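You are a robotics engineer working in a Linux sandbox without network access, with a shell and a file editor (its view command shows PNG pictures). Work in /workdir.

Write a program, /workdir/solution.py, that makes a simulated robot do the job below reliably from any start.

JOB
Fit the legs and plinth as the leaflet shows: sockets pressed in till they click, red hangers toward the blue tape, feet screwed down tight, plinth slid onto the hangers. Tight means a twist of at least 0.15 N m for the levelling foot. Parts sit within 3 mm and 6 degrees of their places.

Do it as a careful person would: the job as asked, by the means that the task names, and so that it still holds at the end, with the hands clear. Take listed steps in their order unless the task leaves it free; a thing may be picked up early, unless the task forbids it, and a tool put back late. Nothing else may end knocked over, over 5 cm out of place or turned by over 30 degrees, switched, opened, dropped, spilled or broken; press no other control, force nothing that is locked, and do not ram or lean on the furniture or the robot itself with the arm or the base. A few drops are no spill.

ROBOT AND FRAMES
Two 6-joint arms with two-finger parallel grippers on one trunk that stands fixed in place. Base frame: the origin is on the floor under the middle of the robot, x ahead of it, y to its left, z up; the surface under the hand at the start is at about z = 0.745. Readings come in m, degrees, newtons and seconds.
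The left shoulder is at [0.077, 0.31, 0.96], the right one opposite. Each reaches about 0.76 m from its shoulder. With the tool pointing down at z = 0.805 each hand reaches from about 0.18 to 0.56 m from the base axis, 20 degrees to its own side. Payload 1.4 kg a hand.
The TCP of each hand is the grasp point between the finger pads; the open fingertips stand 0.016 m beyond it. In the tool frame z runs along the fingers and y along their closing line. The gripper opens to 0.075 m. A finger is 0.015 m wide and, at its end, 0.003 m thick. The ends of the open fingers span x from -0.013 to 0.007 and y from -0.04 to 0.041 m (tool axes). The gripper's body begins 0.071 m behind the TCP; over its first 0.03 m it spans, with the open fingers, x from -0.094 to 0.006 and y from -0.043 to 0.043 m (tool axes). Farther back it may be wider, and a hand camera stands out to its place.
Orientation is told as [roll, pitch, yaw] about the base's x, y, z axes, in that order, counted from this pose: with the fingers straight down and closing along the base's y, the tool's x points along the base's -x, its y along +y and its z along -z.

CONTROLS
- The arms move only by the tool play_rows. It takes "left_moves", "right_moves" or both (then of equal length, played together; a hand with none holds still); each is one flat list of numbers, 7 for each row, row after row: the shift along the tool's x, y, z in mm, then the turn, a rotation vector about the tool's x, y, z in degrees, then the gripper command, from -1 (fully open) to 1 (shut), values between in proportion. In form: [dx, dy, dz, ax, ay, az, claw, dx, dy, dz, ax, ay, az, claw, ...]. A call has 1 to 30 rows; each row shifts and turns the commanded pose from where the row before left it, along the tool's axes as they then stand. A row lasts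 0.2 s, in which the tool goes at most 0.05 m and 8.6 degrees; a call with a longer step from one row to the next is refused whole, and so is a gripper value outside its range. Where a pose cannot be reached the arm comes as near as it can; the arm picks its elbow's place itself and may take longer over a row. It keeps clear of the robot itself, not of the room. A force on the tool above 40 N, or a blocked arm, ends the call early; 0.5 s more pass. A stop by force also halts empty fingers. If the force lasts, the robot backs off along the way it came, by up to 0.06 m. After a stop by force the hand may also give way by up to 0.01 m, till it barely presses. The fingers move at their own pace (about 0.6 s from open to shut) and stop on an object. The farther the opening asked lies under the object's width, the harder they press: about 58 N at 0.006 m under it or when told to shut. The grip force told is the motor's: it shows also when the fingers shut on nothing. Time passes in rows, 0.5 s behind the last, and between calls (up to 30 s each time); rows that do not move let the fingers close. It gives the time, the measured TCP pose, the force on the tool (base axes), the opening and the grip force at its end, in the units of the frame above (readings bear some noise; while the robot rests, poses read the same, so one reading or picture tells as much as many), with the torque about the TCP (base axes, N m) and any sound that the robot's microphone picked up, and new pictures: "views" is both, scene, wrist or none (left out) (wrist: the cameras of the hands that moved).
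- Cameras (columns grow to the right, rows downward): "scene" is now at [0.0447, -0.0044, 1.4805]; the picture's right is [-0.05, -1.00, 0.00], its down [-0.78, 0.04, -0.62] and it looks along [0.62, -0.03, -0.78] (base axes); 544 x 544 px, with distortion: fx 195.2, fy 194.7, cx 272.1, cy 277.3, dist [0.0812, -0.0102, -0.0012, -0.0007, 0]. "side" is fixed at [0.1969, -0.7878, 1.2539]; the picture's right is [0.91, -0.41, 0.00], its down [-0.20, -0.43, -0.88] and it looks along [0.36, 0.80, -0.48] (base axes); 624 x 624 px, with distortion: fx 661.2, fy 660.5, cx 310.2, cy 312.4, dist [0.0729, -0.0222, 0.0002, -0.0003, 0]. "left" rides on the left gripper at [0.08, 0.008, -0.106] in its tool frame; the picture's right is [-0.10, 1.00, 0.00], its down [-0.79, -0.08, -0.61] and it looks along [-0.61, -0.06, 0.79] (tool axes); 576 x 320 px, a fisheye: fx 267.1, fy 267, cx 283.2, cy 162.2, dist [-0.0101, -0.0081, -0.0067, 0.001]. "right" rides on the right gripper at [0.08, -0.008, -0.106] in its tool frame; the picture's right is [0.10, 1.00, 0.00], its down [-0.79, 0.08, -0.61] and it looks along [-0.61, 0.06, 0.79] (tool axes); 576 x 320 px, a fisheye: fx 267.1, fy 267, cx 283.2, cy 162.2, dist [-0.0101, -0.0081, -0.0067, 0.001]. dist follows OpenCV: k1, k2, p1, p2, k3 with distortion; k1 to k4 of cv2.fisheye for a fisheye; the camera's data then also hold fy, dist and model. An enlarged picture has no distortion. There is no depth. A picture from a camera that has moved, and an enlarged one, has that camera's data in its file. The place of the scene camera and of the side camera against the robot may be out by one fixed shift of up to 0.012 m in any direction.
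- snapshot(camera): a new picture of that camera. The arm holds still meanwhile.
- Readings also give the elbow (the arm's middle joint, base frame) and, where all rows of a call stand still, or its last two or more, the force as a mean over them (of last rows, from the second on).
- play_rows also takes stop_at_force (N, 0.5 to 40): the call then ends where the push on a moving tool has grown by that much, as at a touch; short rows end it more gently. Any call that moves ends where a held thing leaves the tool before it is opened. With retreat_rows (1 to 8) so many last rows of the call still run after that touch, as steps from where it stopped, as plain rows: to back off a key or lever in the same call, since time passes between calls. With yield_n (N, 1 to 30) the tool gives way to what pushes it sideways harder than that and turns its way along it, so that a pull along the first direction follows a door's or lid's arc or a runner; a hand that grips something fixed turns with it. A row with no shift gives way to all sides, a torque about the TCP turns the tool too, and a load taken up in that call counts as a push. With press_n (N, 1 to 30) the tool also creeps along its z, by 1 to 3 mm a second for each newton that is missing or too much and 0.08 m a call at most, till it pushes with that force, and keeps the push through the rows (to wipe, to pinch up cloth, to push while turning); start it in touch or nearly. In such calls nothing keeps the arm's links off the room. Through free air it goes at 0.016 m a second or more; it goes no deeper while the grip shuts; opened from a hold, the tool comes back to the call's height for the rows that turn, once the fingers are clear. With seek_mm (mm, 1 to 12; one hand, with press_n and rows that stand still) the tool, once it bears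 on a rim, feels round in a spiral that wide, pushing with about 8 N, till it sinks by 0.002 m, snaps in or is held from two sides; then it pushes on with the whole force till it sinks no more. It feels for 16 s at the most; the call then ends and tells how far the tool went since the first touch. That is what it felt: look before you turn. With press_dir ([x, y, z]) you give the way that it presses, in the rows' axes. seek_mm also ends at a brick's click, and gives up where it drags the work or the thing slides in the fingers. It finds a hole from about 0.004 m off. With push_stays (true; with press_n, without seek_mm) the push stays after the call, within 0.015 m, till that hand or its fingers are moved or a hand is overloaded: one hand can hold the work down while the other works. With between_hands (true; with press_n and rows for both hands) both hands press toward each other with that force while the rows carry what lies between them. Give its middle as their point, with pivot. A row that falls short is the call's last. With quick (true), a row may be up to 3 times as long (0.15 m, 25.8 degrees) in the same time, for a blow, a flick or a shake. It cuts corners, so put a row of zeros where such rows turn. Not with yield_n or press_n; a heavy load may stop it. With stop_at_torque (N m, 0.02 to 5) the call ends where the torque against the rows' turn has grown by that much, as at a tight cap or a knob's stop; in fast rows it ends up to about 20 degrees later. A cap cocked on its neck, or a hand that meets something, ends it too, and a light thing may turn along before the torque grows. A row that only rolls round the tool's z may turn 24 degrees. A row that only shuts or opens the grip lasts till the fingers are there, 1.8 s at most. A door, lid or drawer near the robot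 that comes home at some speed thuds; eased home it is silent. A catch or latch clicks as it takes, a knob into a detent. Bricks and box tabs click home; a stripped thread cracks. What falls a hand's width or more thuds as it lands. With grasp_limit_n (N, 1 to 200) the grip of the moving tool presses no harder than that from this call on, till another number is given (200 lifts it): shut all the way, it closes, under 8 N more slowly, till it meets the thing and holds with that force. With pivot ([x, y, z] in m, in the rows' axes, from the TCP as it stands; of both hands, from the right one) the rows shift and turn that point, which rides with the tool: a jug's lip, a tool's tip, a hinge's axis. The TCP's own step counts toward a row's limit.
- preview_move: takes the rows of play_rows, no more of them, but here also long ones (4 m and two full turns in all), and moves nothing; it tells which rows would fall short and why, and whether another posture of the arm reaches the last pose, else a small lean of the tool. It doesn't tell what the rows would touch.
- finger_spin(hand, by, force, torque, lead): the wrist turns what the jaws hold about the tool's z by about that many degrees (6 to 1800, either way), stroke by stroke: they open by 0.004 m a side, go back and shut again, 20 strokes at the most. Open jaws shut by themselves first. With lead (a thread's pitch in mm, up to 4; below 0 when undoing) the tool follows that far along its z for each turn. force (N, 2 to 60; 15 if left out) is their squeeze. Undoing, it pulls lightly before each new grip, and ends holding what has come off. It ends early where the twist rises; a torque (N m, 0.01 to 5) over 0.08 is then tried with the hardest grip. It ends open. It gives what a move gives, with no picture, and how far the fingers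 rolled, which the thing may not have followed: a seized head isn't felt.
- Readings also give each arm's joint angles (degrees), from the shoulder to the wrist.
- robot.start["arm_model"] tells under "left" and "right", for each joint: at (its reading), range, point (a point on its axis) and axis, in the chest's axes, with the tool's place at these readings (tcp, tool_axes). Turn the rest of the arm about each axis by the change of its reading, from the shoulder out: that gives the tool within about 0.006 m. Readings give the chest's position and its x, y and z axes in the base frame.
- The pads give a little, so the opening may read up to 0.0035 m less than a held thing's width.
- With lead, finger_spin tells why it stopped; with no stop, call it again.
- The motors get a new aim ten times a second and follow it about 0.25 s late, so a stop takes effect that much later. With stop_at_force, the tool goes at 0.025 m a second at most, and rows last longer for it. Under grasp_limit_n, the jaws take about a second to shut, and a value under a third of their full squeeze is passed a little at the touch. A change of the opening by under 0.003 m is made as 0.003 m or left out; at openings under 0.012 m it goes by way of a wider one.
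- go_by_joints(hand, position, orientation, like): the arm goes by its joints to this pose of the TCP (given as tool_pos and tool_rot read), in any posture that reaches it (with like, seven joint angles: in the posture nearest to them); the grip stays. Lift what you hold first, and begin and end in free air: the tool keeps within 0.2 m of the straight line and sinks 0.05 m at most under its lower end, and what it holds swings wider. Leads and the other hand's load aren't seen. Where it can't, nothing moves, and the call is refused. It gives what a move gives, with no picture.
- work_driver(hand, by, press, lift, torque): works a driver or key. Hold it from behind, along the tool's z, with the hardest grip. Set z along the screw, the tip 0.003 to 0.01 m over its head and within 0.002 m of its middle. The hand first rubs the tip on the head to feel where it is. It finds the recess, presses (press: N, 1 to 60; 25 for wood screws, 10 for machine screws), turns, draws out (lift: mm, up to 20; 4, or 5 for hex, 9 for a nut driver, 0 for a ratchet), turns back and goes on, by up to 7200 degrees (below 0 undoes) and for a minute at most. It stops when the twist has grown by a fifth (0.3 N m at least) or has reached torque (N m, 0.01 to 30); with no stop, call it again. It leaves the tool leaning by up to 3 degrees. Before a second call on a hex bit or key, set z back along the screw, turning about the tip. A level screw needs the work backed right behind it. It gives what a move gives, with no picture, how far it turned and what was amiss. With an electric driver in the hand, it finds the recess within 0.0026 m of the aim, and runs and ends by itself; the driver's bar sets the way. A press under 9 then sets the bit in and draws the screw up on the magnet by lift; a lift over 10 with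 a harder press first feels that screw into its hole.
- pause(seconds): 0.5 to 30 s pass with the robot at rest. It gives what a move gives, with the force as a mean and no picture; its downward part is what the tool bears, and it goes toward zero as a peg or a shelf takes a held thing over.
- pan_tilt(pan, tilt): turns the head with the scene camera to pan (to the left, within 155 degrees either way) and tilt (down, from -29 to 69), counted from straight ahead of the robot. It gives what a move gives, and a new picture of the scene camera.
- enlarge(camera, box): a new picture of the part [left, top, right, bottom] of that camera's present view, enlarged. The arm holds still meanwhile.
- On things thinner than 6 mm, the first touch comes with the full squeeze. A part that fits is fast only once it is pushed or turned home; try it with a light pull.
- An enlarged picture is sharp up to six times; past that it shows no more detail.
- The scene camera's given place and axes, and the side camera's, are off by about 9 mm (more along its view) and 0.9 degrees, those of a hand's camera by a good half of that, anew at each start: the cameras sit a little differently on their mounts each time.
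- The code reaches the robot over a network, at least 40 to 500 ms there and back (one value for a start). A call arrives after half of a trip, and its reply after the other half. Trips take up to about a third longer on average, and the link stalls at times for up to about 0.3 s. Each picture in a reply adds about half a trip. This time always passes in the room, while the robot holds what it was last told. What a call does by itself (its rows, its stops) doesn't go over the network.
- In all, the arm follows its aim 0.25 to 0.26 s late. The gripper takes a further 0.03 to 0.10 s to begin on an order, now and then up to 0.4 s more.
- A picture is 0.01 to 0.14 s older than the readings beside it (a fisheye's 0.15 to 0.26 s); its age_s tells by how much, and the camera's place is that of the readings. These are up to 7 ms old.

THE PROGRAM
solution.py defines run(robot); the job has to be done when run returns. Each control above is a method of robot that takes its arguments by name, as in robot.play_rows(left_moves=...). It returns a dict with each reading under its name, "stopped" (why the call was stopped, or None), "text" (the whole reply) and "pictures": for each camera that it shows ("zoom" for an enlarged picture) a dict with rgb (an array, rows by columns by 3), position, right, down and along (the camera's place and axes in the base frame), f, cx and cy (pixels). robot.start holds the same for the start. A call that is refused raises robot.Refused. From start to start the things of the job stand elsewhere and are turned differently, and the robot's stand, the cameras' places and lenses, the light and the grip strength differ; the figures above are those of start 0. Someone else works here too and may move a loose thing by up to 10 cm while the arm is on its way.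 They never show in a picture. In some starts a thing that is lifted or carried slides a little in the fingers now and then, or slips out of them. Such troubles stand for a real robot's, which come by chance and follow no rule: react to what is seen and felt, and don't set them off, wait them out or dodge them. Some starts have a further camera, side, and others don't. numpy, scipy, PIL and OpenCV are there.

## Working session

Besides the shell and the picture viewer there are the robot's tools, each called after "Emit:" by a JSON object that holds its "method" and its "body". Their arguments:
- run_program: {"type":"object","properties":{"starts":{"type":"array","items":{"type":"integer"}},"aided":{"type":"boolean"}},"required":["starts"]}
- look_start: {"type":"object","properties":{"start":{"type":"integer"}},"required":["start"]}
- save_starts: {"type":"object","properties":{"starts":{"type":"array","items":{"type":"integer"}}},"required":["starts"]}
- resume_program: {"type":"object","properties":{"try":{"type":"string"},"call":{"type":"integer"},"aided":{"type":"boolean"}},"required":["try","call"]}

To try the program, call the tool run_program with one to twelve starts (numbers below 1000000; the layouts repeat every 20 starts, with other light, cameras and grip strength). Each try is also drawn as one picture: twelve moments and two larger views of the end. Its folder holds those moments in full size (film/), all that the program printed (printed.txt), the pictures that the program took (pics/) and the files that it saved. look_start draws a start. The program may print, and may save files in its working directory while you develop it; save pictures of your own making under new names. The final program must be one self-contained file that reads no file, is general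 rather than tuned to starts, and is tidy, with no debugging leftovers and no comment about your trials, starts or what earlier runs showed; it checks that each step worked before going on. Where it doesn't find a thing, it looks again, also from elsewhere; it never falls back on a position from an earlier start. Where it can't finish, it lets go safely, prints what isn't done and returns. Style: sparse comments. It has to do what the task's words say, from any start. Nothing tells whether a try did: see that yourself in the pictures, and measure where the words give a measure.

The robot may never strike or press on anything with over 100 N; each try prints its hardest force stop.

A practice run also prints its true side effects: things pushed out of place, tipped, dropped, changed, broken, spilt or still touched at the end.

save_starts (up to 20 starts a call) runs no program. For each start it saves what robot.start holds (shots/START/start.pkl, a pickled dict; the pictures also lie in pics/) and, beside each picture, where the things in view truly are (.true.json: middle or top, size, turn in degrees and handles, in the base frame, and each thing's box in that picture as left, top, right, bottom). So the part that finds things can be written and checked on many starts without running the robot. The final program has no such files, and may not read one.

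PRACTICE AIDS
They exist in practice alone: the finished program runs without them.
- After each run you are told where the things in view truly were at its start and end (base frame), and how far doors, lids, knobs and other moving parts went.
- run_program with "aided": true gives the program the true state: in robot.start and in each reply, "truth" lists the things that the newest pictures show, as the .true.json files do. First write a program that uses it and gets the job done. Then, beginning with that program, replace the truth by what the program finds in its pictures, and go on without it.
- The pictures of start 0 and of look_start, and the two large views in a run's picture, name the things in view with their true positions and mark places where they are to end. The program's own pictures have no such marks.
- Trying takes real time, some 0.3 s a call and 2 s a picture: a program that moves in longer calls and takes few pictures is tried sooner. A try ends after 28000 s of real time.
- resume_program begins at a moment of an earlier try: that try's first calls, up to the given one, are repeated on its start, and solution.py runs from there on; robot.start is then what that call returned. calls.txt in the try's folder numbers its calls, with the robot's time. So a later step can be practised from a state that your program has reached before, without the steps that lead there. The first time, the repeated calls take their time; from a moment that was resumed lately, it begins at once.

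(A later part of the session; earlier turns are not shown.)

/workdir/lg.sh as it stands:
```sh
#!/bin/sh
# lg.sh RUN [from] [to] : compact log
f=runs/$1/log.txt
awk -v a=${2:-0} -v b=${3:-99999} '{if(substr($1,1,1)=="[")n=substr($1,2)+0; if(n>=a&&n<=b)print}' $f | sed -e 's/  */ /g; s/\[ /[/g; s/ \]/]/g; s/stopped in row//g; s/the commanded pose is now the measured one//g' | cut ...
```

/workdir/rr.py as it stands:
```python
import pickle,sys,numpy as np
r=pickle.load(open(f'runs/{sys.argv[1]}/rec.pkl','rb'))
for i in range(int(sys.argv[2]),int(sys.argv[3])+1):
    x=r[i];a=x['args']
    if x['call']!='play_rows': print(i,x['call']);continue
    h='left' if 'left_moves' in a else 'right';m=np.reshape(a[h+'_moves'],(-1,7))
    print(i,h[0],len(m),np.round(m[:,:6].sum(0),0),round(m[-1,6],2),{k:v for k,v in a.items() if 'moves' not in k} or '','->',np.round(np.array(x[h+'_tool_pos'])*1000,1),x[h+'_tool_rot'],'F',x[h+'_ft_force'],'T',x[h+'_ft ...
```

Emit:
{"method": "run_program", "body": {"starts": [227,247,210,213,203,212,216,219,211,208]}}

```text
start 227: the program ran to its end; ended at 2194 s after 1238 calls; force stops 0; side effects: none; picture: runs/025_start227/film.png
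truly, at the start (base frame, m): upturned unit floor middle [0.414, 0.109, 0.765], turned -91.0 degrees; square leg post middle [0.254, 0.204, 0.793], turned -71.0 degrees; square leg post middle [0.262, 0.293, 0.793], turned -14.0 degrees; square leg post middle [0.494, 0.293, 0.793], turned 62.0 degrees; square leg post middle [0.305, 0.592, 0.758], turned -6.0 degrees; plinth hanger middle [0.243, 0.0, 0.762], turned 137.0 degrees; plinth hanger middle [0.342, -0.16, 0.762], turned 79.0 degrees; short plinth middle [0.523, -0.302, 0.798], turned 25.0 degrees; knock in leg socket middle [0.498, 0.452, 0.772], turned 107.0 degrees; knock in leg socket middle [0.53, 0.367, 0.772], turned -143.0 degrees; knock in leg socket middle [0.244, 0.403, 0.768], turned -70.0 degrees; knock in leg socket middle [0.365, 0.541, 0.768], turned 168.0 degrees; levelling foot middle [0.215, -0.142, 0.767], turned -87.0 degrees; levelling foot middle [0.427, -0.143, 0.769], turned 68.0 degrees; levelling foot middle [0.566, -0.132, 0.759], turned 86.0 degrees; levelling foot middle [0.33, -0.305, 0.769], turned 96.0 degrees
truly, at the end (base frame, m): upturned unit floor middle [0.41, 0.113, 0.765], turned -91.0 degrees; square leg post middle [0.463, 0.197, 0.817], turned -2.0 degrees; square leg post middle [0.46, 0.027, 0.817], turned -2.0 degrees; square leg post middle [0.333, 0.029, 0.817], turned -92.0 degrees; square leg post middle [0.336, 0.199, 0.817], turned 177.0 degrees; plinth hanger middle [0.47, 0.196, 0.808], turned -93.0 degrees; plinth hanger middle [0.468, 0.026, 0.808], turned -93.0 degrees; short plinth middle [0.256, -0.163, 0.763], turned -54.0 degrees; knock in leg socket middle [0.333, 0.029, 0.782], turned -91.0 degrees; knock in leg socket middle [0.336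, 0.199, 0.782], turned 179.0 degrees; knock in leg socket middle [0.463, 0.197, 0.782], turned -91.0 degrees; knock in leg socket middle [0.46, 0.027, 0.782], turned 89.0 degrees; levelling foot middle [0.333, 0.029, 0.855], turned 45.0 degrees; levelling foot middle [0.463, 0.197, 0.855], turned 40.0 degrees; levelling foot middle [0.336, 0.199, 0.855], turned 166.0 degrees; levelling foot middle [0.46, 0.027, 0.855], turned 137.0 degrees
Giving up: the fallen plinth cannot be reached
Not done: 1 x plinth

start 247: the program ran to its end; ended at 2140 s after 1221 calls; force stops 0; side effects: none; picture: runs/025_start247/film.png
truly, at the start (base frame, m): upturned unit floor middle [0.414, 0.109, 0.765], turned -91.0 degrees; square leg post middle [0.254, 0.204, 0.793], turned -71.0 degrees; square leg post middle [0.262, 0.293, 0.793], turned -14.0 degrees; square leg post middle [0.494, 0.293, 0.793], turned 62.0 degrees; square leg post middle [0.306, 0.592, 0.758], turned -6.0 degrees; plinth hanger middle [0.243, 0.0, 0.762], turned 137.0 degrees; plinth hanger middle [0.342, -0.161, 0.762], turned 79.0 degrees; short plinth middle [0.523, -0.302, 0.798], turned 25.0 degrees; knock in leg socket middle [0.498, 0.452, 0.772], turned 107.0 degrees; knock in leg socket middle [0.53, 0.367, 0.772], turned -144.0 degrees; knock in leg socket middle [0.244, 0.403, 0.768], turned -71.0 degrees; knock in leg socket middle [0.365, 0.541, 0.768], turned 168.0 degrees; levelling foot middle [0.215, -0.142, 0.767], turned -87.0 degrees; levelling foot middle [0.427, -0.143, 0.769], turned 68.0 degrees; levelling foot middle [0.566, -0.132, 0.759], turned 86.0 degrees; levelling foot middle [0.33, -0.305, 0.769], turned 96.0 degrees
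truly, at the end (base frame, m): upturned unit floor middle [0.412, 0.113, 0.765], turned -90.0 degrees; square leg post middle [0.464, 0.028, 0.817], turned -92.0 degrees; square leg post middle [0.465, 0.198, 0.817], turned 88.0 degrees; square leg post middle [0.337, 0.029, 0.817], turned -92.0 degrees; square leg post middle [0.338, 0.199, 0.817], turned 88.0 degrees; plinth hanger middle [0.472, 0.198, 0.808], turned -92.0 degrees; plinth hanger middle [0.472, 0.028, 0.808], turned -92.0 degrees; short plinth middle [0.254, -0.16, 0.763], turned -55.0 degrees; knock in leg socket middle [0.464, 0.028, 0.782], turned 90.0 degrees; knock in leg socket middle [0.338, 0.199, 0.782], turned 180.0 degrees; knock in leg socket middle [0.465, 0.198, 0.782], turned -90.0 degrees; knock in leg socket middle [0.337, 0.029, 0.782], turned 90.0 degrees; levelling foot middle [0.337, 0.029, 0.855], turned 74.0 degrees; levelling foot middle [0.464, 0.028, 0.855], turned 52.0 degrees; levelling foot middle [0.338, 0.199, 0.855], turned 172.0 degrees; levelling foot middle [0.465, 0.198, 0.855], turned 21.0 degrees
Giving up: the fallen plinth cannot be reached
Not done: 1 x plinth

start 210: the program ran to its end; ended at 2328 s after 1209 calls; force stops 0; side effects: none; picture: runs/025_start210/film.png
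truly, at the start (base frame, m): upturned unit floor middle [0.458, -0.012, 0.765], turned -89.0 degrees; square leg post middle [0.484, 0.444, 0.784], turned 122.0 degrees; square leg post middle [0.328, 0.44, 0.784], turned -74.0 degrees; square leg post middle [0.308, 0.3, 0.793], turned -4.0 degrees; square leg post middle [0.339, 0.259, 0.793], turned -78.0 degrees; plinth hanger middle [0.378, -0.195, 0.762], turned -142.0 degrees; plinth hanger middle [0.371, -0.268, 0.762], turned 111.0 degrees; short plinth middle [0.45, -0.393, 0.798], turned -179.0 degrees; knock in leg socket middle [0.573, 0.355, 0.772], turned -105.0 degrees; knock in leg socket middle [0.565, 0.245, 0.772], turned -13.0 degrees; knock in leg socket middle [0.458, 0.332, 0.772], turned 68.0 degrees; knock in leg socket middle [0.419, 0.178, 0.773], turned 57.0 degrees; levelling foot middle [0.562, -0.182, 0.769], turned -172.0 degrees; levelling foot middle [0.55, -0.253, 0.768], turned 45.0 degrees; levelling foot middle [0.467, -0.212, 0.769], turned -89.0 degrees; levelling foot middle [0.443, -0.313, 0.769], turned -86.0 degrees
truly, at the end (base frame, m): upturned unit floor middle [0.392, -0.053, 0.765], turned -91.0 degrees; square leg post middle [0.446, 0.03, 0.817], turned 90.0 degrees; square leg post middle [0.315, -0.137, 0.817], turned 178.0 degrees; square leg post middle [0.319, 0.033, 0.817], turned -93.0 degrees; square leg post middle [0.443, -0.139, 0.817], turned 180.0 degrees; plinth hanger middle [0.45, -0.139, 0.808], turned -88.0 degrees; plinth hanger middle [0.454, 0.031, 0.808], turned -88.0 degrees; short plinth middle [0.482, -0.052, 0.818], turned -91.0 degrees; knock in leg socket middle [0.443, -0.139, 0.782], turned 179.0 degrees; knock in leg socket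 middle [0.446, 0.03, 0.782], turned -1.0 degrees; knock in leg socket middle [0.319, 0.033, 0.782], turned -91.0 degrees; knock in leg socket middle [0.316, -0.137, 0.782], turned -91.0 degrees; levelling foot middle [0.315, -0.137, 0.855], turned -117.0 degrees; levelling foot middle [0.446, 0.03, 0.855], turned 140.0 degrees; levelling foot middle [0.319, 0.033, 0.855], turned -78.0 degrees; levelling foot middle [0.443, -0.139, 0.855], turned -14.0 degrees

start 213: the program ran to its end; ended at 2087 s after 1186 calls; force stops 0; side effects: none; picture: runs/025_start213/film.png
truly, at the start (base frame, m): upturned unit floor middle [0.506, 0.079, 0.765], turned -89.0 degrees; square leg post middle [0.397, 0.377, 0.793], turned -35.0 degrees; square leg post middle [0.504, 0.427, 0.793], turned -77.0 degrees; square leg post middle [0.35, 0.186, 0.793], turned 178.0 degrees; square leg post middle [0.426, 0.254, 0.793], turned -86.0 degrees; plinth hanger middle [0.456, -0.167, 0.762], turned 140.0 degrees; plinth hanger middle [0.362, -0.234, 0.762], turned 103.0 degrees; short plinth middle [0.509, -0.334, 0.798], turned -178.0 degrees; knock in leg socket middle [0.637, 0.374, 0.768], turned -153.0 degrees; knock in leg socket middle [0.588, 0.461, 0.772], turned 113.0 degrees; knock in leg socket middle [0.506, 0.306, 0.772], turned -52.0 degrees; knock in leg socket middle [0.437, 0.471, 0.768], turned 132.0 degrees; levelling foot middle [0.606, -0.174, 0.769], turned -25.0 degrees; levelling foot middle [0.622, -0.253, 0.769], turned -132.0 degrees; levelling foot middle [0.357, -0.16, 0.768], turned -70.0 degrees; levelling foot middle [0.494, -0.253, 0.769], turned -138.0 degrees
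truly, at the end (base frame, m): upturned unit floor middle [0.427, 0.048, 0.765], turned -109.0 degrees; square leg post middle [0.328, -0.008, 0.817], turned 160.0 degrees; square leg post middle [0.448, -0.05, 0.817], turned -109.0 degrees; square leg post middle [0.504, 0.111, 0.817], turned 161.0 degrees; square leg post middle [0.385, 0.153, 0.817], turned 160.0 degrees; plinth hanger middle [0.511, 0.108, 0.808], turned -110.0 degrees; plinth hanger middle [0.455, -0.053, 0.808], turned -109.0 degrees; short plinth middle [0.511, 0.017, 0.818], turned -109.0 degrees; knock in leg socket middle [0.504, 0.111, 0.782], turned -109.0 degrees; knock in leg socket middle [0.448, -0.049, 0.782], turned 71.0 degrees; knock in leg socket middle [0.384, 0.153, 0.782], turned 161.0 degrees; knock in leg socket middle [0.328, -0.008, 0.782], turned -109.0 degrees; levelling foot middle [0.328, -0.008, 0.855], turned 2.0 degrees; levelling foot middle [0.385, 0.154, 0.855], turned -61.0 degrees; levelling foot middle [0.504, 0.111, 0.855], turned -34.0 degrees; levelling foot middle [0.449, -0.05, 0.855], turned -67.0 degrees

start 203: the program ran to its end; ended at 2215 s after 1175 calls; force stops 0; side effects: none; picture: runs/025_start203/film.png
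truly, at the start (base frame, m): upturned unit floor middle [0.408, 0.012, 0.765], turned -90.0 degrees; square leg post middle [0.45, 0.293, 0.793], turned 175.0 degrees; square leg post middle [0.272, 0.409, 0.793], turned -164.0 degrees; square leg post middle [0.264, 0.225, 0.793], turned -134.0 degrees; square leg post middle [0.243, 0.017, 0.793], turned 135.0 degrees; plinth hanger middle [0.235, -0.301, 0.761], turned -116.0 degrees; plinth hanger middle [0.345, -0.258, 0.762], turned 157.0 degrees; short plinth middle [0.431, -0.337, 0.798], turned 6.0 degrees; knock in leg socket middle [0.552, 0.385, 0.768], turned 136.0 degrees; knock in leg socket middle [0.366, 0.349, 0.772], turned 25.0 degrees; knock in leg socket middle [0.454, 0.392, 0.772], turned -93.0 degrees; knock in leg socket middle [0.281, 0.333, 0.772], turned 164.0 degrees; levelling foot middle [0.543, -0.162, 0.768], turned -170.0 degrees; levelling foot middle [0.496, -0.268, 0.769], turned -90.0 degrees; levelling foot middle [0.348, -0.168, 0.768], turned 14.0 degrees; levelling foot middle [0.416, -0.268, 0.769], turned -90.0 degrees
truly, at the end (base frame, m): upturned unit floor middle [0.355, -0.027, 0.765], turned -73.0 degrees; square leg post middle [0.379, 0.069, 0.817], turned 17.0 degrees; square leg post middle [0.258, 0.032, 0.817], turned 105.0 degrees; square leg post middle [0.309, -0.13, 0.817], turned -164.0 degrees; square leg post middle [0.429, -0.093, 0.817], turned 17.0 degrees; plinth hanger middle [0.386, 0.071, 0.808], turned -73.0 degrees; plinth hanger middle [0.436, -0.091, 0.808], turned -73.0 degrees; short plinth middle [0.438, 0.0, 0.818], turned -73.0 degrees; knock in leg socket middle [0.429, -0.093, 0.782], turned 17.0 degrees; knock in leg socket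 middle [0.379, 0.07, 0.782], turned 17.0 degrees; knock in leg socket middle [0.258, 0.032, 0.782], turned -73.0 degrees; knock in leg socket middle [0.308, -0.13, 0.782], turned 107.0 degrees; levelling foot middle [0.379, 0.069, 0.855], turned -141.0 degrees; levelling foot middle [0.309, -0.13, 0.855], turned -161.0 degrees; levelling foot middle [0.258, 0.032, 0.855], turned -11.0 degrees; levelling foot middle [0.429, -0.093, 0.855], turned 108.0 degrees

start 212: the program ran to its end; ended at 2151 s after 1117 calls; force stops 1, the hardest at 40 N; side effects: none; picture: runs/025_start212/film.png
truly, at the start (base frame, m): upturned unit floor middle [0.475, 0.011, 0.765], turned -91.0 degrees; square leg post middle [0.286, 0.25, 0.784], turned -92.0 degrees; square leg post middle [0.339, 0.321, 0.793], turned -165.0 degrees; square leg post middle [0.306, -0.033, 0.793], turned -43.0 degrees; square leg post middle [0.333, 0.207, 0.793], turned 89.0 degrees; plinth hanger middle [0.297, -0.25, 0.761], turned 65.0 degrees; plinth hanger middle [0.34, -0.354, 0.762], turned -152.0 degrees; short plinth middle [0.58, -0.412, 0.798], turned 19.0 degrees; knock in leg socket middle [0.322, 0.435, 0.768], turned -145.0 degrees; knock in leg socket middle [0.558, 0.225, 0.773], turned -91.0 degrees; knock in leg socket middle [0.436, 0.342, 0.773], turned -154.0 degrees; knock in leg socket middle [0.468, 0.226, 0.773], turned -91.0 degrees; levelling foot middle [0.558, -0.19, 0.769], turned -91.0 degrees; levelling foot middle [0.599, -0.281, 0.768], turned -136.0 degrees; levelling foot middle [0.478, -0.189, 0.769], turned -91.0 degrees; levelling foot middle [0.44, -0.269, 0.769], turned 81.0 degrees
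truly, at the end (base frame, m): upturned unit floor middle [0.374, 0.048, 0.765], turned -112.0 degrees; square leg post middle [0.454, 0.107, 0.817], turned 159.0 degrees; square leg post middle [0.337, 0.155, 0.817], turned 68.0 degrees; square leg post middle [0.39, -0.051, 0.817], turned -111.0 degrees; square leg post middle [0.273, -0.003, 0.817], turned -22.0 degrees; plinth hanger middle [0.461, 0.104, 0.808], turned -109.0 degrees; plinth hanger middle [0.397, -0.053, 0.808], turned -110.0 degrees; short plinth middle [0.458, 0.014, 0.818], turned -112.0 degrees; knock in leg socket middle [0.272, -0.003, 0.782], turned -22.0 degrees; knock in leg socket middle [0.39, -0.051, 0.782], turned -112.0 degrees; knock in leg socket middle [0.454, 0.107, 0.782], turned -112.0 degrees; knock in leg socket middle [0.336, 0.155, 0.782], turned -112.0 degrees; levelling foot middle [0.273, -0.003, 0.855], turned 158.0 degrees; levelling foot middle [0.337, 0.155, 0.855], turned -66.0 degrees; levelling foot middle [0.39, -0.051, 0.855], turned -111.0 degrees; levelling foot middle [0.454, 0.107, 0.855], turned 87.0 degrees

start 216: the program ran to its end; ended at 2043 s after 1235 calls; force stops 0; side effects: none; picture: runs/025_start216/film.png
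truly, at the start (base frame, m): upturned unit floor middle [0.414, 0.035, 0.765], turned -90.0 degrees; square leg post middle [0.248, 0.296, 0.793], turned 121.0 degrees; square leg post middle [0.289, 0.522, 0.758], turned -5.0 degrees; square leg post middle [0.614, 0.361, 0.758], turned -93.0 degrees; square leg post middle [0.252, 0.421, 0.793], turned 141.0 degrees; plinth hanger middle [0.253, -0.179, 0.762], turned 106.0 degrees; plinth hanger middle [0.298, -0.278, 0.762], turned 19.0 degrees; short plinth middle [0.398, -0.346, 0.798], turned 180.0 degrees; knock in leg socket middle [0.419, 0.349, 0.773], turned -66.0 degrees; knock in leg socket middle [0.314, 0.304, 0.772], turned 157.0 degrees; knock in leg socket middle [0.395, 0.451, 0.772], turned 148.0 degrees; knock in leg socket middle [0.297, 0.23, 0.772], turned 172.0 degrees; levelling foot middle [0.247, -0.112, 0.768], turned -84.0 degrees; levelling foot middle [0.565, -0.217, 0.764], turned -29.0 degrees; levelling foot middle [0.254, 0.111, 0.768], turned -103.0 degrees; levelling foot middle [0.382, -0.251, 0.769], turned -131.0 degrees
truly, at the end (base frame, m): upturned unit floor middle [0.335, -0.008, 0.765], turned -94.0 degrees; square leg post middle [0.393, 0.073, 0.817], turned -4.0 degrees; square leg post middle [0.266, 0.082, 0.817], turned -95.0 degrees; square leg post middle [0.255, -0.088, 0.817], turned 174.0 degrees; square leg post middle [0.381, -0.097, 0.817], turned 86.0 degrees; plinth hanger middle [0.4, 0.072, 0.808], turned -94.0 degrees; plinth hanger middle [0.388, -0.098, 0.808], turned -94.0 degrees; short plinth middle [0.424, -0.016, 0.818], turned -94.0 degrees; knock in leg socket middle [0.381, -0.096, 0.782], turned 176.0 degrees; knock in leg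 socket middle [0.393, 0.073, 0.782], turned 86.0 degrees; knock in leg socket middle [0.255, -0.088, 0.782], turned 86.0 degrees; knock in leg socket middle [0.266, 0.082, 0.782], turned 176.0 degrees; levelling foot middle [0.266, 0.082, 0.855], turned -73.0 degrees; levelling foot middle [0.255, -0.088, 0.855], turned -144.0 degrees; levelling foot middle [0.393, 0.073, 0.855], turned -175.0 degrees; levelling foot middle [0.381, -0.097, 0.855], turned -135.0 degrees

start 219: the program ran to its end; ended at 2071 s after 1134 calls; force stops 0; side effects: none; picture: runs/025_start219/film.png
truly, at the start (base frame, m): upturned unit floor middle [0.407, 0.015, 0.765], turned -90.0 degrees; square leg post middle [0.464, 0.425, 0.793], turned 164.0 degrees; square leg post middle [0.525, 0.413, 0.793], turned 169.0 degrees; square leg post middle [0.379, 0.402, 0.793], turned -96.0 degrees; square leg post middle [0.437, 0.382, 0.793], turned -171.0 degrees; plinth hanger middle [0.318, -0.164, 0.762], turned -131.0 degrees; plinth hanger middle [0.327, -0.251, 0.762], turned 94.0 degrees; short plinth middle [0.395, -0.366, 0.798], turned -180.0 degrees; knock in leg socket middle [0.547, 0.278, 0.768], turned 119.0 degrees; knock in leg socket middle [0.47, 0.196, 0.772], turned -19.0 degrees; knock in leg socket middle [0.253, 0.383, 0.772], turned -51.0 degrees; knock in leg socket middle [0.365, 0.195, 0.772], turned 112.0 degrees; levelling foot middle [0.479, -0.144, 0.768], turned 156.0 degrees; levelling foot middle [0.533, -0.264, 0.768], turned -99.0 degrees; levelling foot middle [0.414, -0.185, 0.769], turned -90.0 degrees; levelling foot middle [0.42, -0.296, 0.769], turned 36.0 degrees
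truly, at the end (base frame, m): upturned unit floor middle [0.343, -0.025, 0.765], turned -93.0 degrees; square leg post middle [0.399, 0.057, 0.817], turned -3.0 degrees; square leg post middle [0.262, -0.107, 0.818], turned 176.0 degrees; square leg post middle [0.39, -0.113, 0.817], turned 177.0 degrees; square leg post middle [0.272, 0.063, 0.817], turned 86.0 degrees; plinth hanger middle [0.398, -0.113, 0.808], turned -92.0 degrees; plinth hanger middle [0.406, 0.057, 0.808], turned -92.0 degrees; short plinth middle [0.432, -0.028, 0.818], turned -92.0 degrees; knock in leg socket middle [0.391, -0.113, 0.782], turned -3.0 degrees; knock in leg socket middle [0.272, 0.063, 0.782], turned -3.0 degrees; knock in leg socket middle [0.399, 0.057, 0.782], turned -3.0 degrees; knock in leg socket middle [0.263, -0.107, 0.783], turned 87.0 degrees; levelling foot middle [0.399, 0.057, 0.855], turned 150.0 degrees; levelling foot middle [0.261, -0.106, 0.856], turned -90.0 degrees; levelling foot middle [0.272, 0.063, 0.855], turned 69.0 degrees; levelling foot middle [0.39, -0.113, 0.855], turned 43.0 degrees

start 211: the program ran to its end; ended at 1885 s after 1118 calls; force stops 0; side effects: none; picture: runs/025_start211/film.png
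truly, at the start (base frame, m): upturned unit floor middle [0.465, 0.01, 0.765], turned -90.0 degrees; square leg post middle [0.312, 0.278, 0.793], turned -5.0 degrees; square leg post middle [0.673, 0.239, 0.76], turned -112.0 degrees; square leg post middle [0.637, 0.189, 0.783], turned 91.0 degrees; square leg post middle [0.349, 0.34, 0.793], turned 103.0 degrees; plinth hanger middle [0.3, -0.233, 0.762], turned 129.0 degrees; plinth hanger middle [0.402, -0.308, 0.762], turned -153.0 degrees; short plinth middle [0.45, -0.371, 0.798], turned -180.0 degrees; knock in leg socket middle [0.573, 0.394, 0.772], turned 37.0 degrees; knock in leg socket middle [0.427, 0.297, 0.773], turned -112.0 degrees; knock in leg socket middle [0.358, 0.197, 0.772], turned -47.0 degrees; knock in leg socket middle [0.472, 0.396, 0.772], turned -109.0 degrees; levelling foot middle [0.283, -0.054, 0.759], turned 10.0 degrees; levelling foot middle [0.584, -0.288, 0.769], turned 111.0 degrees; levelling foot middle [0.432, -0.207, 0.768], turned 82.0 degrees; levelling foot middle [0.47, -0.27, 0.769], turned -90.0 degrees
truly, at the end (base frame, m): upturned unit floor middle [0.398, -0.03, 0.765], turned -94.0 degrees; square leg post middle [0.455, 0.051, 0.817], turned -94.0 degrees; square leg post middle [0.316, -0.108, 0.818], turned -94.0 degrees; square leg post middle [0.329, 0.061, 0.817], turned -96.0 degrees; square leg post middle [0.443, -0.118, 0.817], turned 176.0 degrees; plinth hanger middle [0.45, -0.12, 0.808], turned -94.0 degrees; plinth hanger middle [0.462, 0.05, 0.808], turned -95.0 degrees; short plinth middle [0.485, -0.038, 0.818], turned -94.0 degrees; knock in leg socket middle [0.456, 0.051, 0.782], turned -4.0 degrees; knock in leg socket middle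 [0.443, -0.118, 0.782], turned 176.0 degrees; knock in leg socket middle [0.316, -0.109, 0.783], turned 176.0 degrees; knock in leg socket middle [0.329, 0.061, 0.782], turned 86.0 degrees; levelling foot middle [0.455, 0.051, 0.855], turned -13.0 degrees; levelling foot middle [0.315, -0.108, 0.856], turned 105.0 degrees; levelling foot middle [0.443, -0.118, 0.855], turned 166.0 degrees; levelling foot middle [0.329, 0.061, 0.855], turned 66.0 degrees

start 208: the program ran to its end; ended at 2161 s after 1205 calls; force stops 0; side effects: none; picture: runs/025_start208/film.png
truly, at the start (base frame, m): upturned unit floor middle [0.458, -0.034, 0.765], turned -89.0 degrees; square leg post middle [0.399, 0.173, 0.793], turned -80.0 degrees; square leg post middle [0.295, 0.03, 0.793], turned -25.0 degrees; square leg post middle [0.565, 0.246, 0.793], turned -55.0 degrees; square leg post middle [0.521, 0.248, 0.793], turned -86.0 degrees; plinth hanger middle [0.297, -0.35, 0.762], turned -58.0 degrees; plinth hanger middle [0.385, -0.296, 0.762], turned 8.0 degrees; short plinth middle [0.449, -0.415, 0.798], turned -179.0 degrees; knock in leg socket middle [0.427, 0.39, 0.768], turned -33.0 degrees; knock in leg socket middle [0.417, 0.282, 0.773], turned -25.0 degrees; knock in leg socket middle [0.279, 0.311, 0.768], turned 84.0 degrees; knock in leg socket middle [0.538, 0.383, 0.768], turned -100.0 degrees; levelling foot middle [0.499, -0.226, 0.769], turned 12.0 degrees; levelling foot middle [0.585, -0.317, 0.768], turned -152.0 degrees; levelling foot middle [0.293, -0.238, 0.768], turned 57.0 degrees; levelling foot middle [0.459, -0.29, 0.769], turned -9.0 degrees
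truly, at the end (base frame, m): upturned unit floor middle [0.382, -0.078, 0.765], turned -93.0 degrees; square leg post middle [0.429, -0.165, 0.817], turned 178.0 degrees; square leg post middle [0.439, 0.004, 0.817], turned -2.0 degrees; square leg post middle [0.301, -0.158, 0.818], turned -95.0 degrees; square leg post middle [0.312, 0.012, 0.817], turned 175.0 degrees; plinth hanger middle [0.446, 0.004, 0.808], turned -90.0 degrees; plinth hanger middle [0.436, -0.165, 0.808], turned -90.0 degrees; short plinth middle [0.472, -0.08, 0.818], turned -93.0 degrees; knock in leg socket middle [0.312, 0.012, 0.782], turned 177.0 degrees; knock in leg socket middle [0.439, 0.004, 0.782], turned -93.0 degrees; knock in leg socket middle [0.429, -0.166, 0.782], turned -3.0 degrees; knock in leg socket middle [0.302, -0.158, 0.783], turned 87.0 degrees; levelling foot middle [0.429, -0.165, 0.855], turned -31.0 degrees; levelling foot middle [0.3, -0.158, 0.856], turned 176.0 degrees; levelling foot middle [0.312, 0.012, 0.855], turned 70.0 degrees; levelling foot middle [0.439, 0.004, 0.855], turned 31.0 degrees
```

```bash
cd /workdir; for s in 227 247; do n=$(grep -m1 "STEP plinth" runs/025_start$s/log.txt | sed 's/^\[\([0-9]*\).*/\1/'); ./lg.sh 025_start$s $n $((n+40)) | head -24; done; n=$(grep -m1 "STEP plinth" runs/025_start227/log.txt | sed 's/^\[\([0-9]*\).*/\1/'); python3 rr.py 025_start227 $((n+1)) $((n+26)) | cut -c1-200
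```

```text
[1081 1959] STEP plinth 14
[1081 1959] board effort 12.63 20.63
[1081 1959] MOVE right plinth 15.75 False [0.52 -0.3 0.75] [0.32 -0.12 0.75] 6.4 7.5
[1086 1971] #245 locate plinth 0.99/317 [-4.5 -0.3 3.7 -0.2 -0.6 0.5]
[1092 1978] take [0.88 0.1 -1.18 0.09 -0.05 0.12] width 15.7 16.0
[1095 1985] #246 in hand 1.00/89 [-0.2 0.2 1.5 0.2 0.2 0.1]
[1099 1991] put down [0.34 1.21 -1.82 0.3 -0.15 0.13]
[1102 1995] STEP plinth 14
[1102 1995] board effort 7.9 0
[1102 1995] MOVE left plinth 7.9 True [0.32 -0.12 0.75] [0.49 0.12 0.77] 22.5 22.5
[1107 2009] #247 locate plinth 0.00/0 [0. 0. 0. 0. 0. 0.]
[1107 2009] TROUBLE the plinth is not where it was
[1121 2021] still foot 0.98 135
[1121 2021] still foot 0.98 134
[1121 2021] still foot 0.98 135
[1121 2021] still foot 0.98 135
[1121 2021] still hanger 0.92 104
[1121 2021] still hanger 0.88 100
[1121 2021] #248 SURVEY board [0.4 0.12] -91.27 0.91 missing [0, 0, 0, 0, 0] []
[1121 2021] STEP plinth 14
[1121 2021] board effort 12.65 20.65
[1121 2021] TROUBLE the fallen plinth cannot be reached
[1064 1899] STEP plinth 14
[1064 1899] board effort 12.77 20.77
[1064 1899] MOVE right plinth 16.32 False [0.53 -0.32 0.75] [0.33 -0.14 0.75] 14.04 15.0
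[1069 1911] #238 locate plinth 0.99/290 [-6.4 -0.1 3.9 -0.2 -0.6 0.3]
[1075 1918] take [-0.09 -0.61 -0.72 -0.02 -0.18 -0.] width 15.6 16.0
[1078 1924] #239 in hand 0.98/102 [-1.5 2.6 -0.8 1.7 1.1 0.1]
[1082 1930] put down [0.83 1.03 -0.93 0.34 -0.4 -0.07]
[1085 1934] STEP plinth 14
[1085 1934] board effort 8.45 0
[1085 1934] MOVE left plinth 8.45 True [0.33 -0.14 0.75] [0.5 0.1 0.77] 22.5 22.5
[1090 1948] #240 locate plinth 0.00/0 [0. 0. 0. 0. 0. 0.]
[1090 1948] TROUBLE the plinth is not where it was
[1104 1960] still foot 0.97 135
[1104 1960] still foot 0.99 135
[1104 1960] still foot 0.98 136
[1104 1960] still foot 0.97 136
[1104 1960] still hanger 0.98 109
[1104 1960] still hanger 0.9 72
[1104 1960] #241 SURVEY board [0.41 0.1] -90.35 0.92 missing [0, 0, 0, 0, 0] [('plinth', 'any way', 0.72)]
[1104 1960] STEP plinth 14
[1104 1960] board effort 12.77 20.77
[1104 1960] TROUBLE the fallen plinth cannot be reached
1082 l 14 [-52. 284. -53.   4.   2.  18.] -0.48  -> [274.5 322.2 979.6] [1.6, -5.3, 11.2] F [0.4, -0.1, 0.1] T [-0.02, -0.04, 0.0] w 0.0556  
1083 l 10 [-13. 290.   3.  -2.   6. -69.] -0.48  -> [101.  529.  981.5] [0.1, -0.1, 80.2] F [1.4, 1.6, 0.9] T [0.01, 0.01, 0.06] w 0.0556  
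1084 r 10 [ 42. 277.  -3.  -5.  -8. -70.] -0.51  -> [ 269.3 -330.9  981.7] [0.0, -8.3, -9.7] F [1.1, -0.8, 0.6] T [0.02, 0.0, 0.01] w 0.0563  
1085 r 13 [-247.    1.  141.   -5.    3.  -38.] 0.23  -> [ 522.1 -299.5  870.8] [0.4, -5.3, 29.0] F [-8.3, -1.5, -1.0] T [0.04, 0.0, 0.02] w 0.0283  
1086 enlarge
1087 r 1 [ 5.  3.  7.  0. -0. -1.] 0.23  -> [ 516.6 -300.   858.4] [0.4, -5.3, 29.2] F [0.7, -1.1, -0.1] T [0.0, 0.01, -0.03] w 0.0283  
1088 r 1 [-6. -0. -3.  0. -0. -0.] 0.23  -> [ 522.8 -297.2  866. ] [-0.1, -6.2, 29.6] F [-8.4, -0.5, -0.1] T [0.02, -0.01, 0.01] w 0.0283  
1089 r 4 [ 4.  0. 32. -0.  0.  0.] 0.23  -> [ 522.7 -296.8  838.4] [-0.1, -6.3, 29.5] F [1.6, -0.3, 0.1] T [-0.01, 0.05, -0.01] w 0.0283  
1090 r 1 [ 1. -0.  5. -0.  1.  0.] 0.23  -> [ 520.2 -297.6  831.7] [0.6, -5.2, 29.3] F [-7.3, -0.1, -0.8] T [0.03, -0.01, 0.03] w 0.0283  
1091 r 1 [-2. -1. -2.  0. -1.  0.] 0.23  -> [ 522.9 -297.1  832.6] [0.4, -5.7, 29.4] F [0.3, 0.0, -0.1] T [0.03, -0.02, -0.03] w 0.0283  
1092 r 3 [0. 0. 0. 0. 0. 0.] 1.0 {'grasp_limit_n': 200} -> [ 522.9 -297.3  832.5] [0.4, -5.6, 29.4] F [0.3, -0.3, -0.2] T [0.0, 0.07, 0.0] w 0.0157  
1093 r 4 [  1.   1. -33.   0.   0.  -1.] 1.0  -> [ 517.7 -298.4  851.1] [0.9, -4.3, 29.8] F [-1.6, 0.0, -3.8] T [-0.02, 0.0, -0.05] w 0.0157  
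1094 r 23 [176. 129. -12.   7.   0.  85.] 1.0  -> [ 327.6 -133.   864.3] [-2.9, -7.1, -54.8] F [-0.5, -0.1, -1.1] T [-0.04, 0.06, 0.01] w 0.0157  
1095 enlarge
1096 r 3 [ 3.  1. 24. -0. -0.  0.] 1.0  -> [ 328.  -133.9  838.9] [-2.7, -7.6, -55.0] F [1.0, 0.1, -1.8] T [-0.03, 0.08, 0.02] w 0.0157  
1097 r 1 [ 1.  6. -3. -1.  1.  0.] 1.0  -> [ 330.9 -131.7  840.1] [-2.3, -7.3, -55.7] F [-1.2, -0.4, -3.6] T [-0.05, 0.02, -0.02] w 0.0157  
1098 r 1 [ 1.  3. -2. -0.  0. -0.] 1.0  -> [ 333.7 -129.2  842.7] [-1.8, -7.0, -55.4] F [2.6, 2.2, -3.2] T [-0.1, 0.01, -0.01] w 0.0157  
1099 r 9 [ 1. -3. 15.  1. -0. -0.] 1.0  -> [ 332.8 -128.6  833.1] [-1.6, -6.9, -55.4] F [-0.1, -0.8, -0.1] T [0.16, 0.11, -0.03] w 0.0157  
1100 r 1 [-0. -5. -1. -0. -0. -0.] 1.0  -> [ 332.  -129.1  832.8] [-1.2, -7.0, -55.4] F [1.8, 0.8, -0.6] T [0.17, 0.09, -0.01] w 0.0157  
1101 r 3 [0. 0. 0. 0. 0. 0.] -0.3  -> [ 330.6 -130.4  832.3] [-1.3, -7.0, -55.3] F [0.5, 0.6, 0.8] T [0.07, 0.0, -0.01] w 0.0486  
1102 r 4 [ -5.  -4. -41.  -0.  -0.  -0.] -0.3  -> [ 327.2 -132.2  873. ] [-1.5, -7.0, -55.0] F [2.4, 1.0, -0.4] T [0.05, -0.01, 0.02] w 0.0486  
1103 r 17 [ -74. -188.  -98.   -6.   -0.  -50.] -0.3  -> [ 275.6 -337.6  980.9] [-0.3, -6.4, -5.1] F [0.7, 0.6, -0.8] T [-0.04, 0.01, 0.01] w 0.0486  
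1104 r 10 [  18. -282.   -1.    4.    6.   74.] -0.3  -> [  99.1 -531.1  982.3] [0.2, -0.7, -79.7] F [0.5, -0.7, 2.2] T [0.03, 0.0, 0.05] w 0.0486  
1105 l 10 [  42. -277.   -3.    5.   -8.   70.] -0.48  -> [270.  329.3 979. ] [0.0, -8.1, 9.7] F [2.1, 1.1, 1.8] T [0.01, 0.04, 0.01] w 0.0556  
1106 l 18 [-241. -418.  170.   16.  -12.   67.] 0.23  -> [ 335.3 -115.   870.1] [0.7, -19.6, -59.0] F [2.7, -3.2, -0.8] T [0.0, 0.04, -0.06] w 0.0287  
1107 enlarge
```

```bash
cd /workdir && ls runs | tail -15 && ./lg.sh 025_start227 1075 1115 | cut -c1-220
```

```text
024_start209
024_start214
024_start215
024_start217
024_start218
025_start203
025_start208
025_start210
025_start211
025_start212
025_start213
025_start216
025_start219
025_start227
025_start247
[1078 1952] #243 floor 1.00 0.89/1037 [0.5 0.6 1. -0.1 -0.2 0.]
[1078 1952] #244 fitted foot 0.93/125 [0. -0.1 0.6 -0.5 0.4 0.]
[1078 1952] stroke: gap -0.43 [-0.01 0.04 0.7] yaw -91.45 [0.4 0.12] True False
[1081 1959] STEP plinth 14
[1081 1959] board effort 12.63 20.63
[1081 1959] MOVE right plinth 15.75 False [0.52 -0.3 0.75] [0.32 -0.12 0.75] 6.4 7.5
[1086 1971] #245 locate plinth 0.99/317 [-4.5 -0.3 3.7 -0.2 -0.6 0.5]
[1092 1978] take [0.88 0.1 -1.18 0.09 -0.05 0.12] width 15.7 16.0
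[1095 1985] #246 in hand 1.00/89 [-0.2 0.2 1.5 0.2 0.2 0.1]
[1099 1991] put down [0.34 1.21 -1.82 0.3 -0.15 0.13]
[1102 1995] STEP plinth 14
[1102 1995] board effort 7.9 0
[1102 1995] MOVE left plinth 7.9 True [0.32 -0.12 0.75] [0.49 0.12 0.77] 22.5 22.5
[1107 2009] #247 locate plinth 0.00/0 [0. 0. 0. 0. 0. 0.]
[1107 2009] TROUBLE the plinth is not where it was
```

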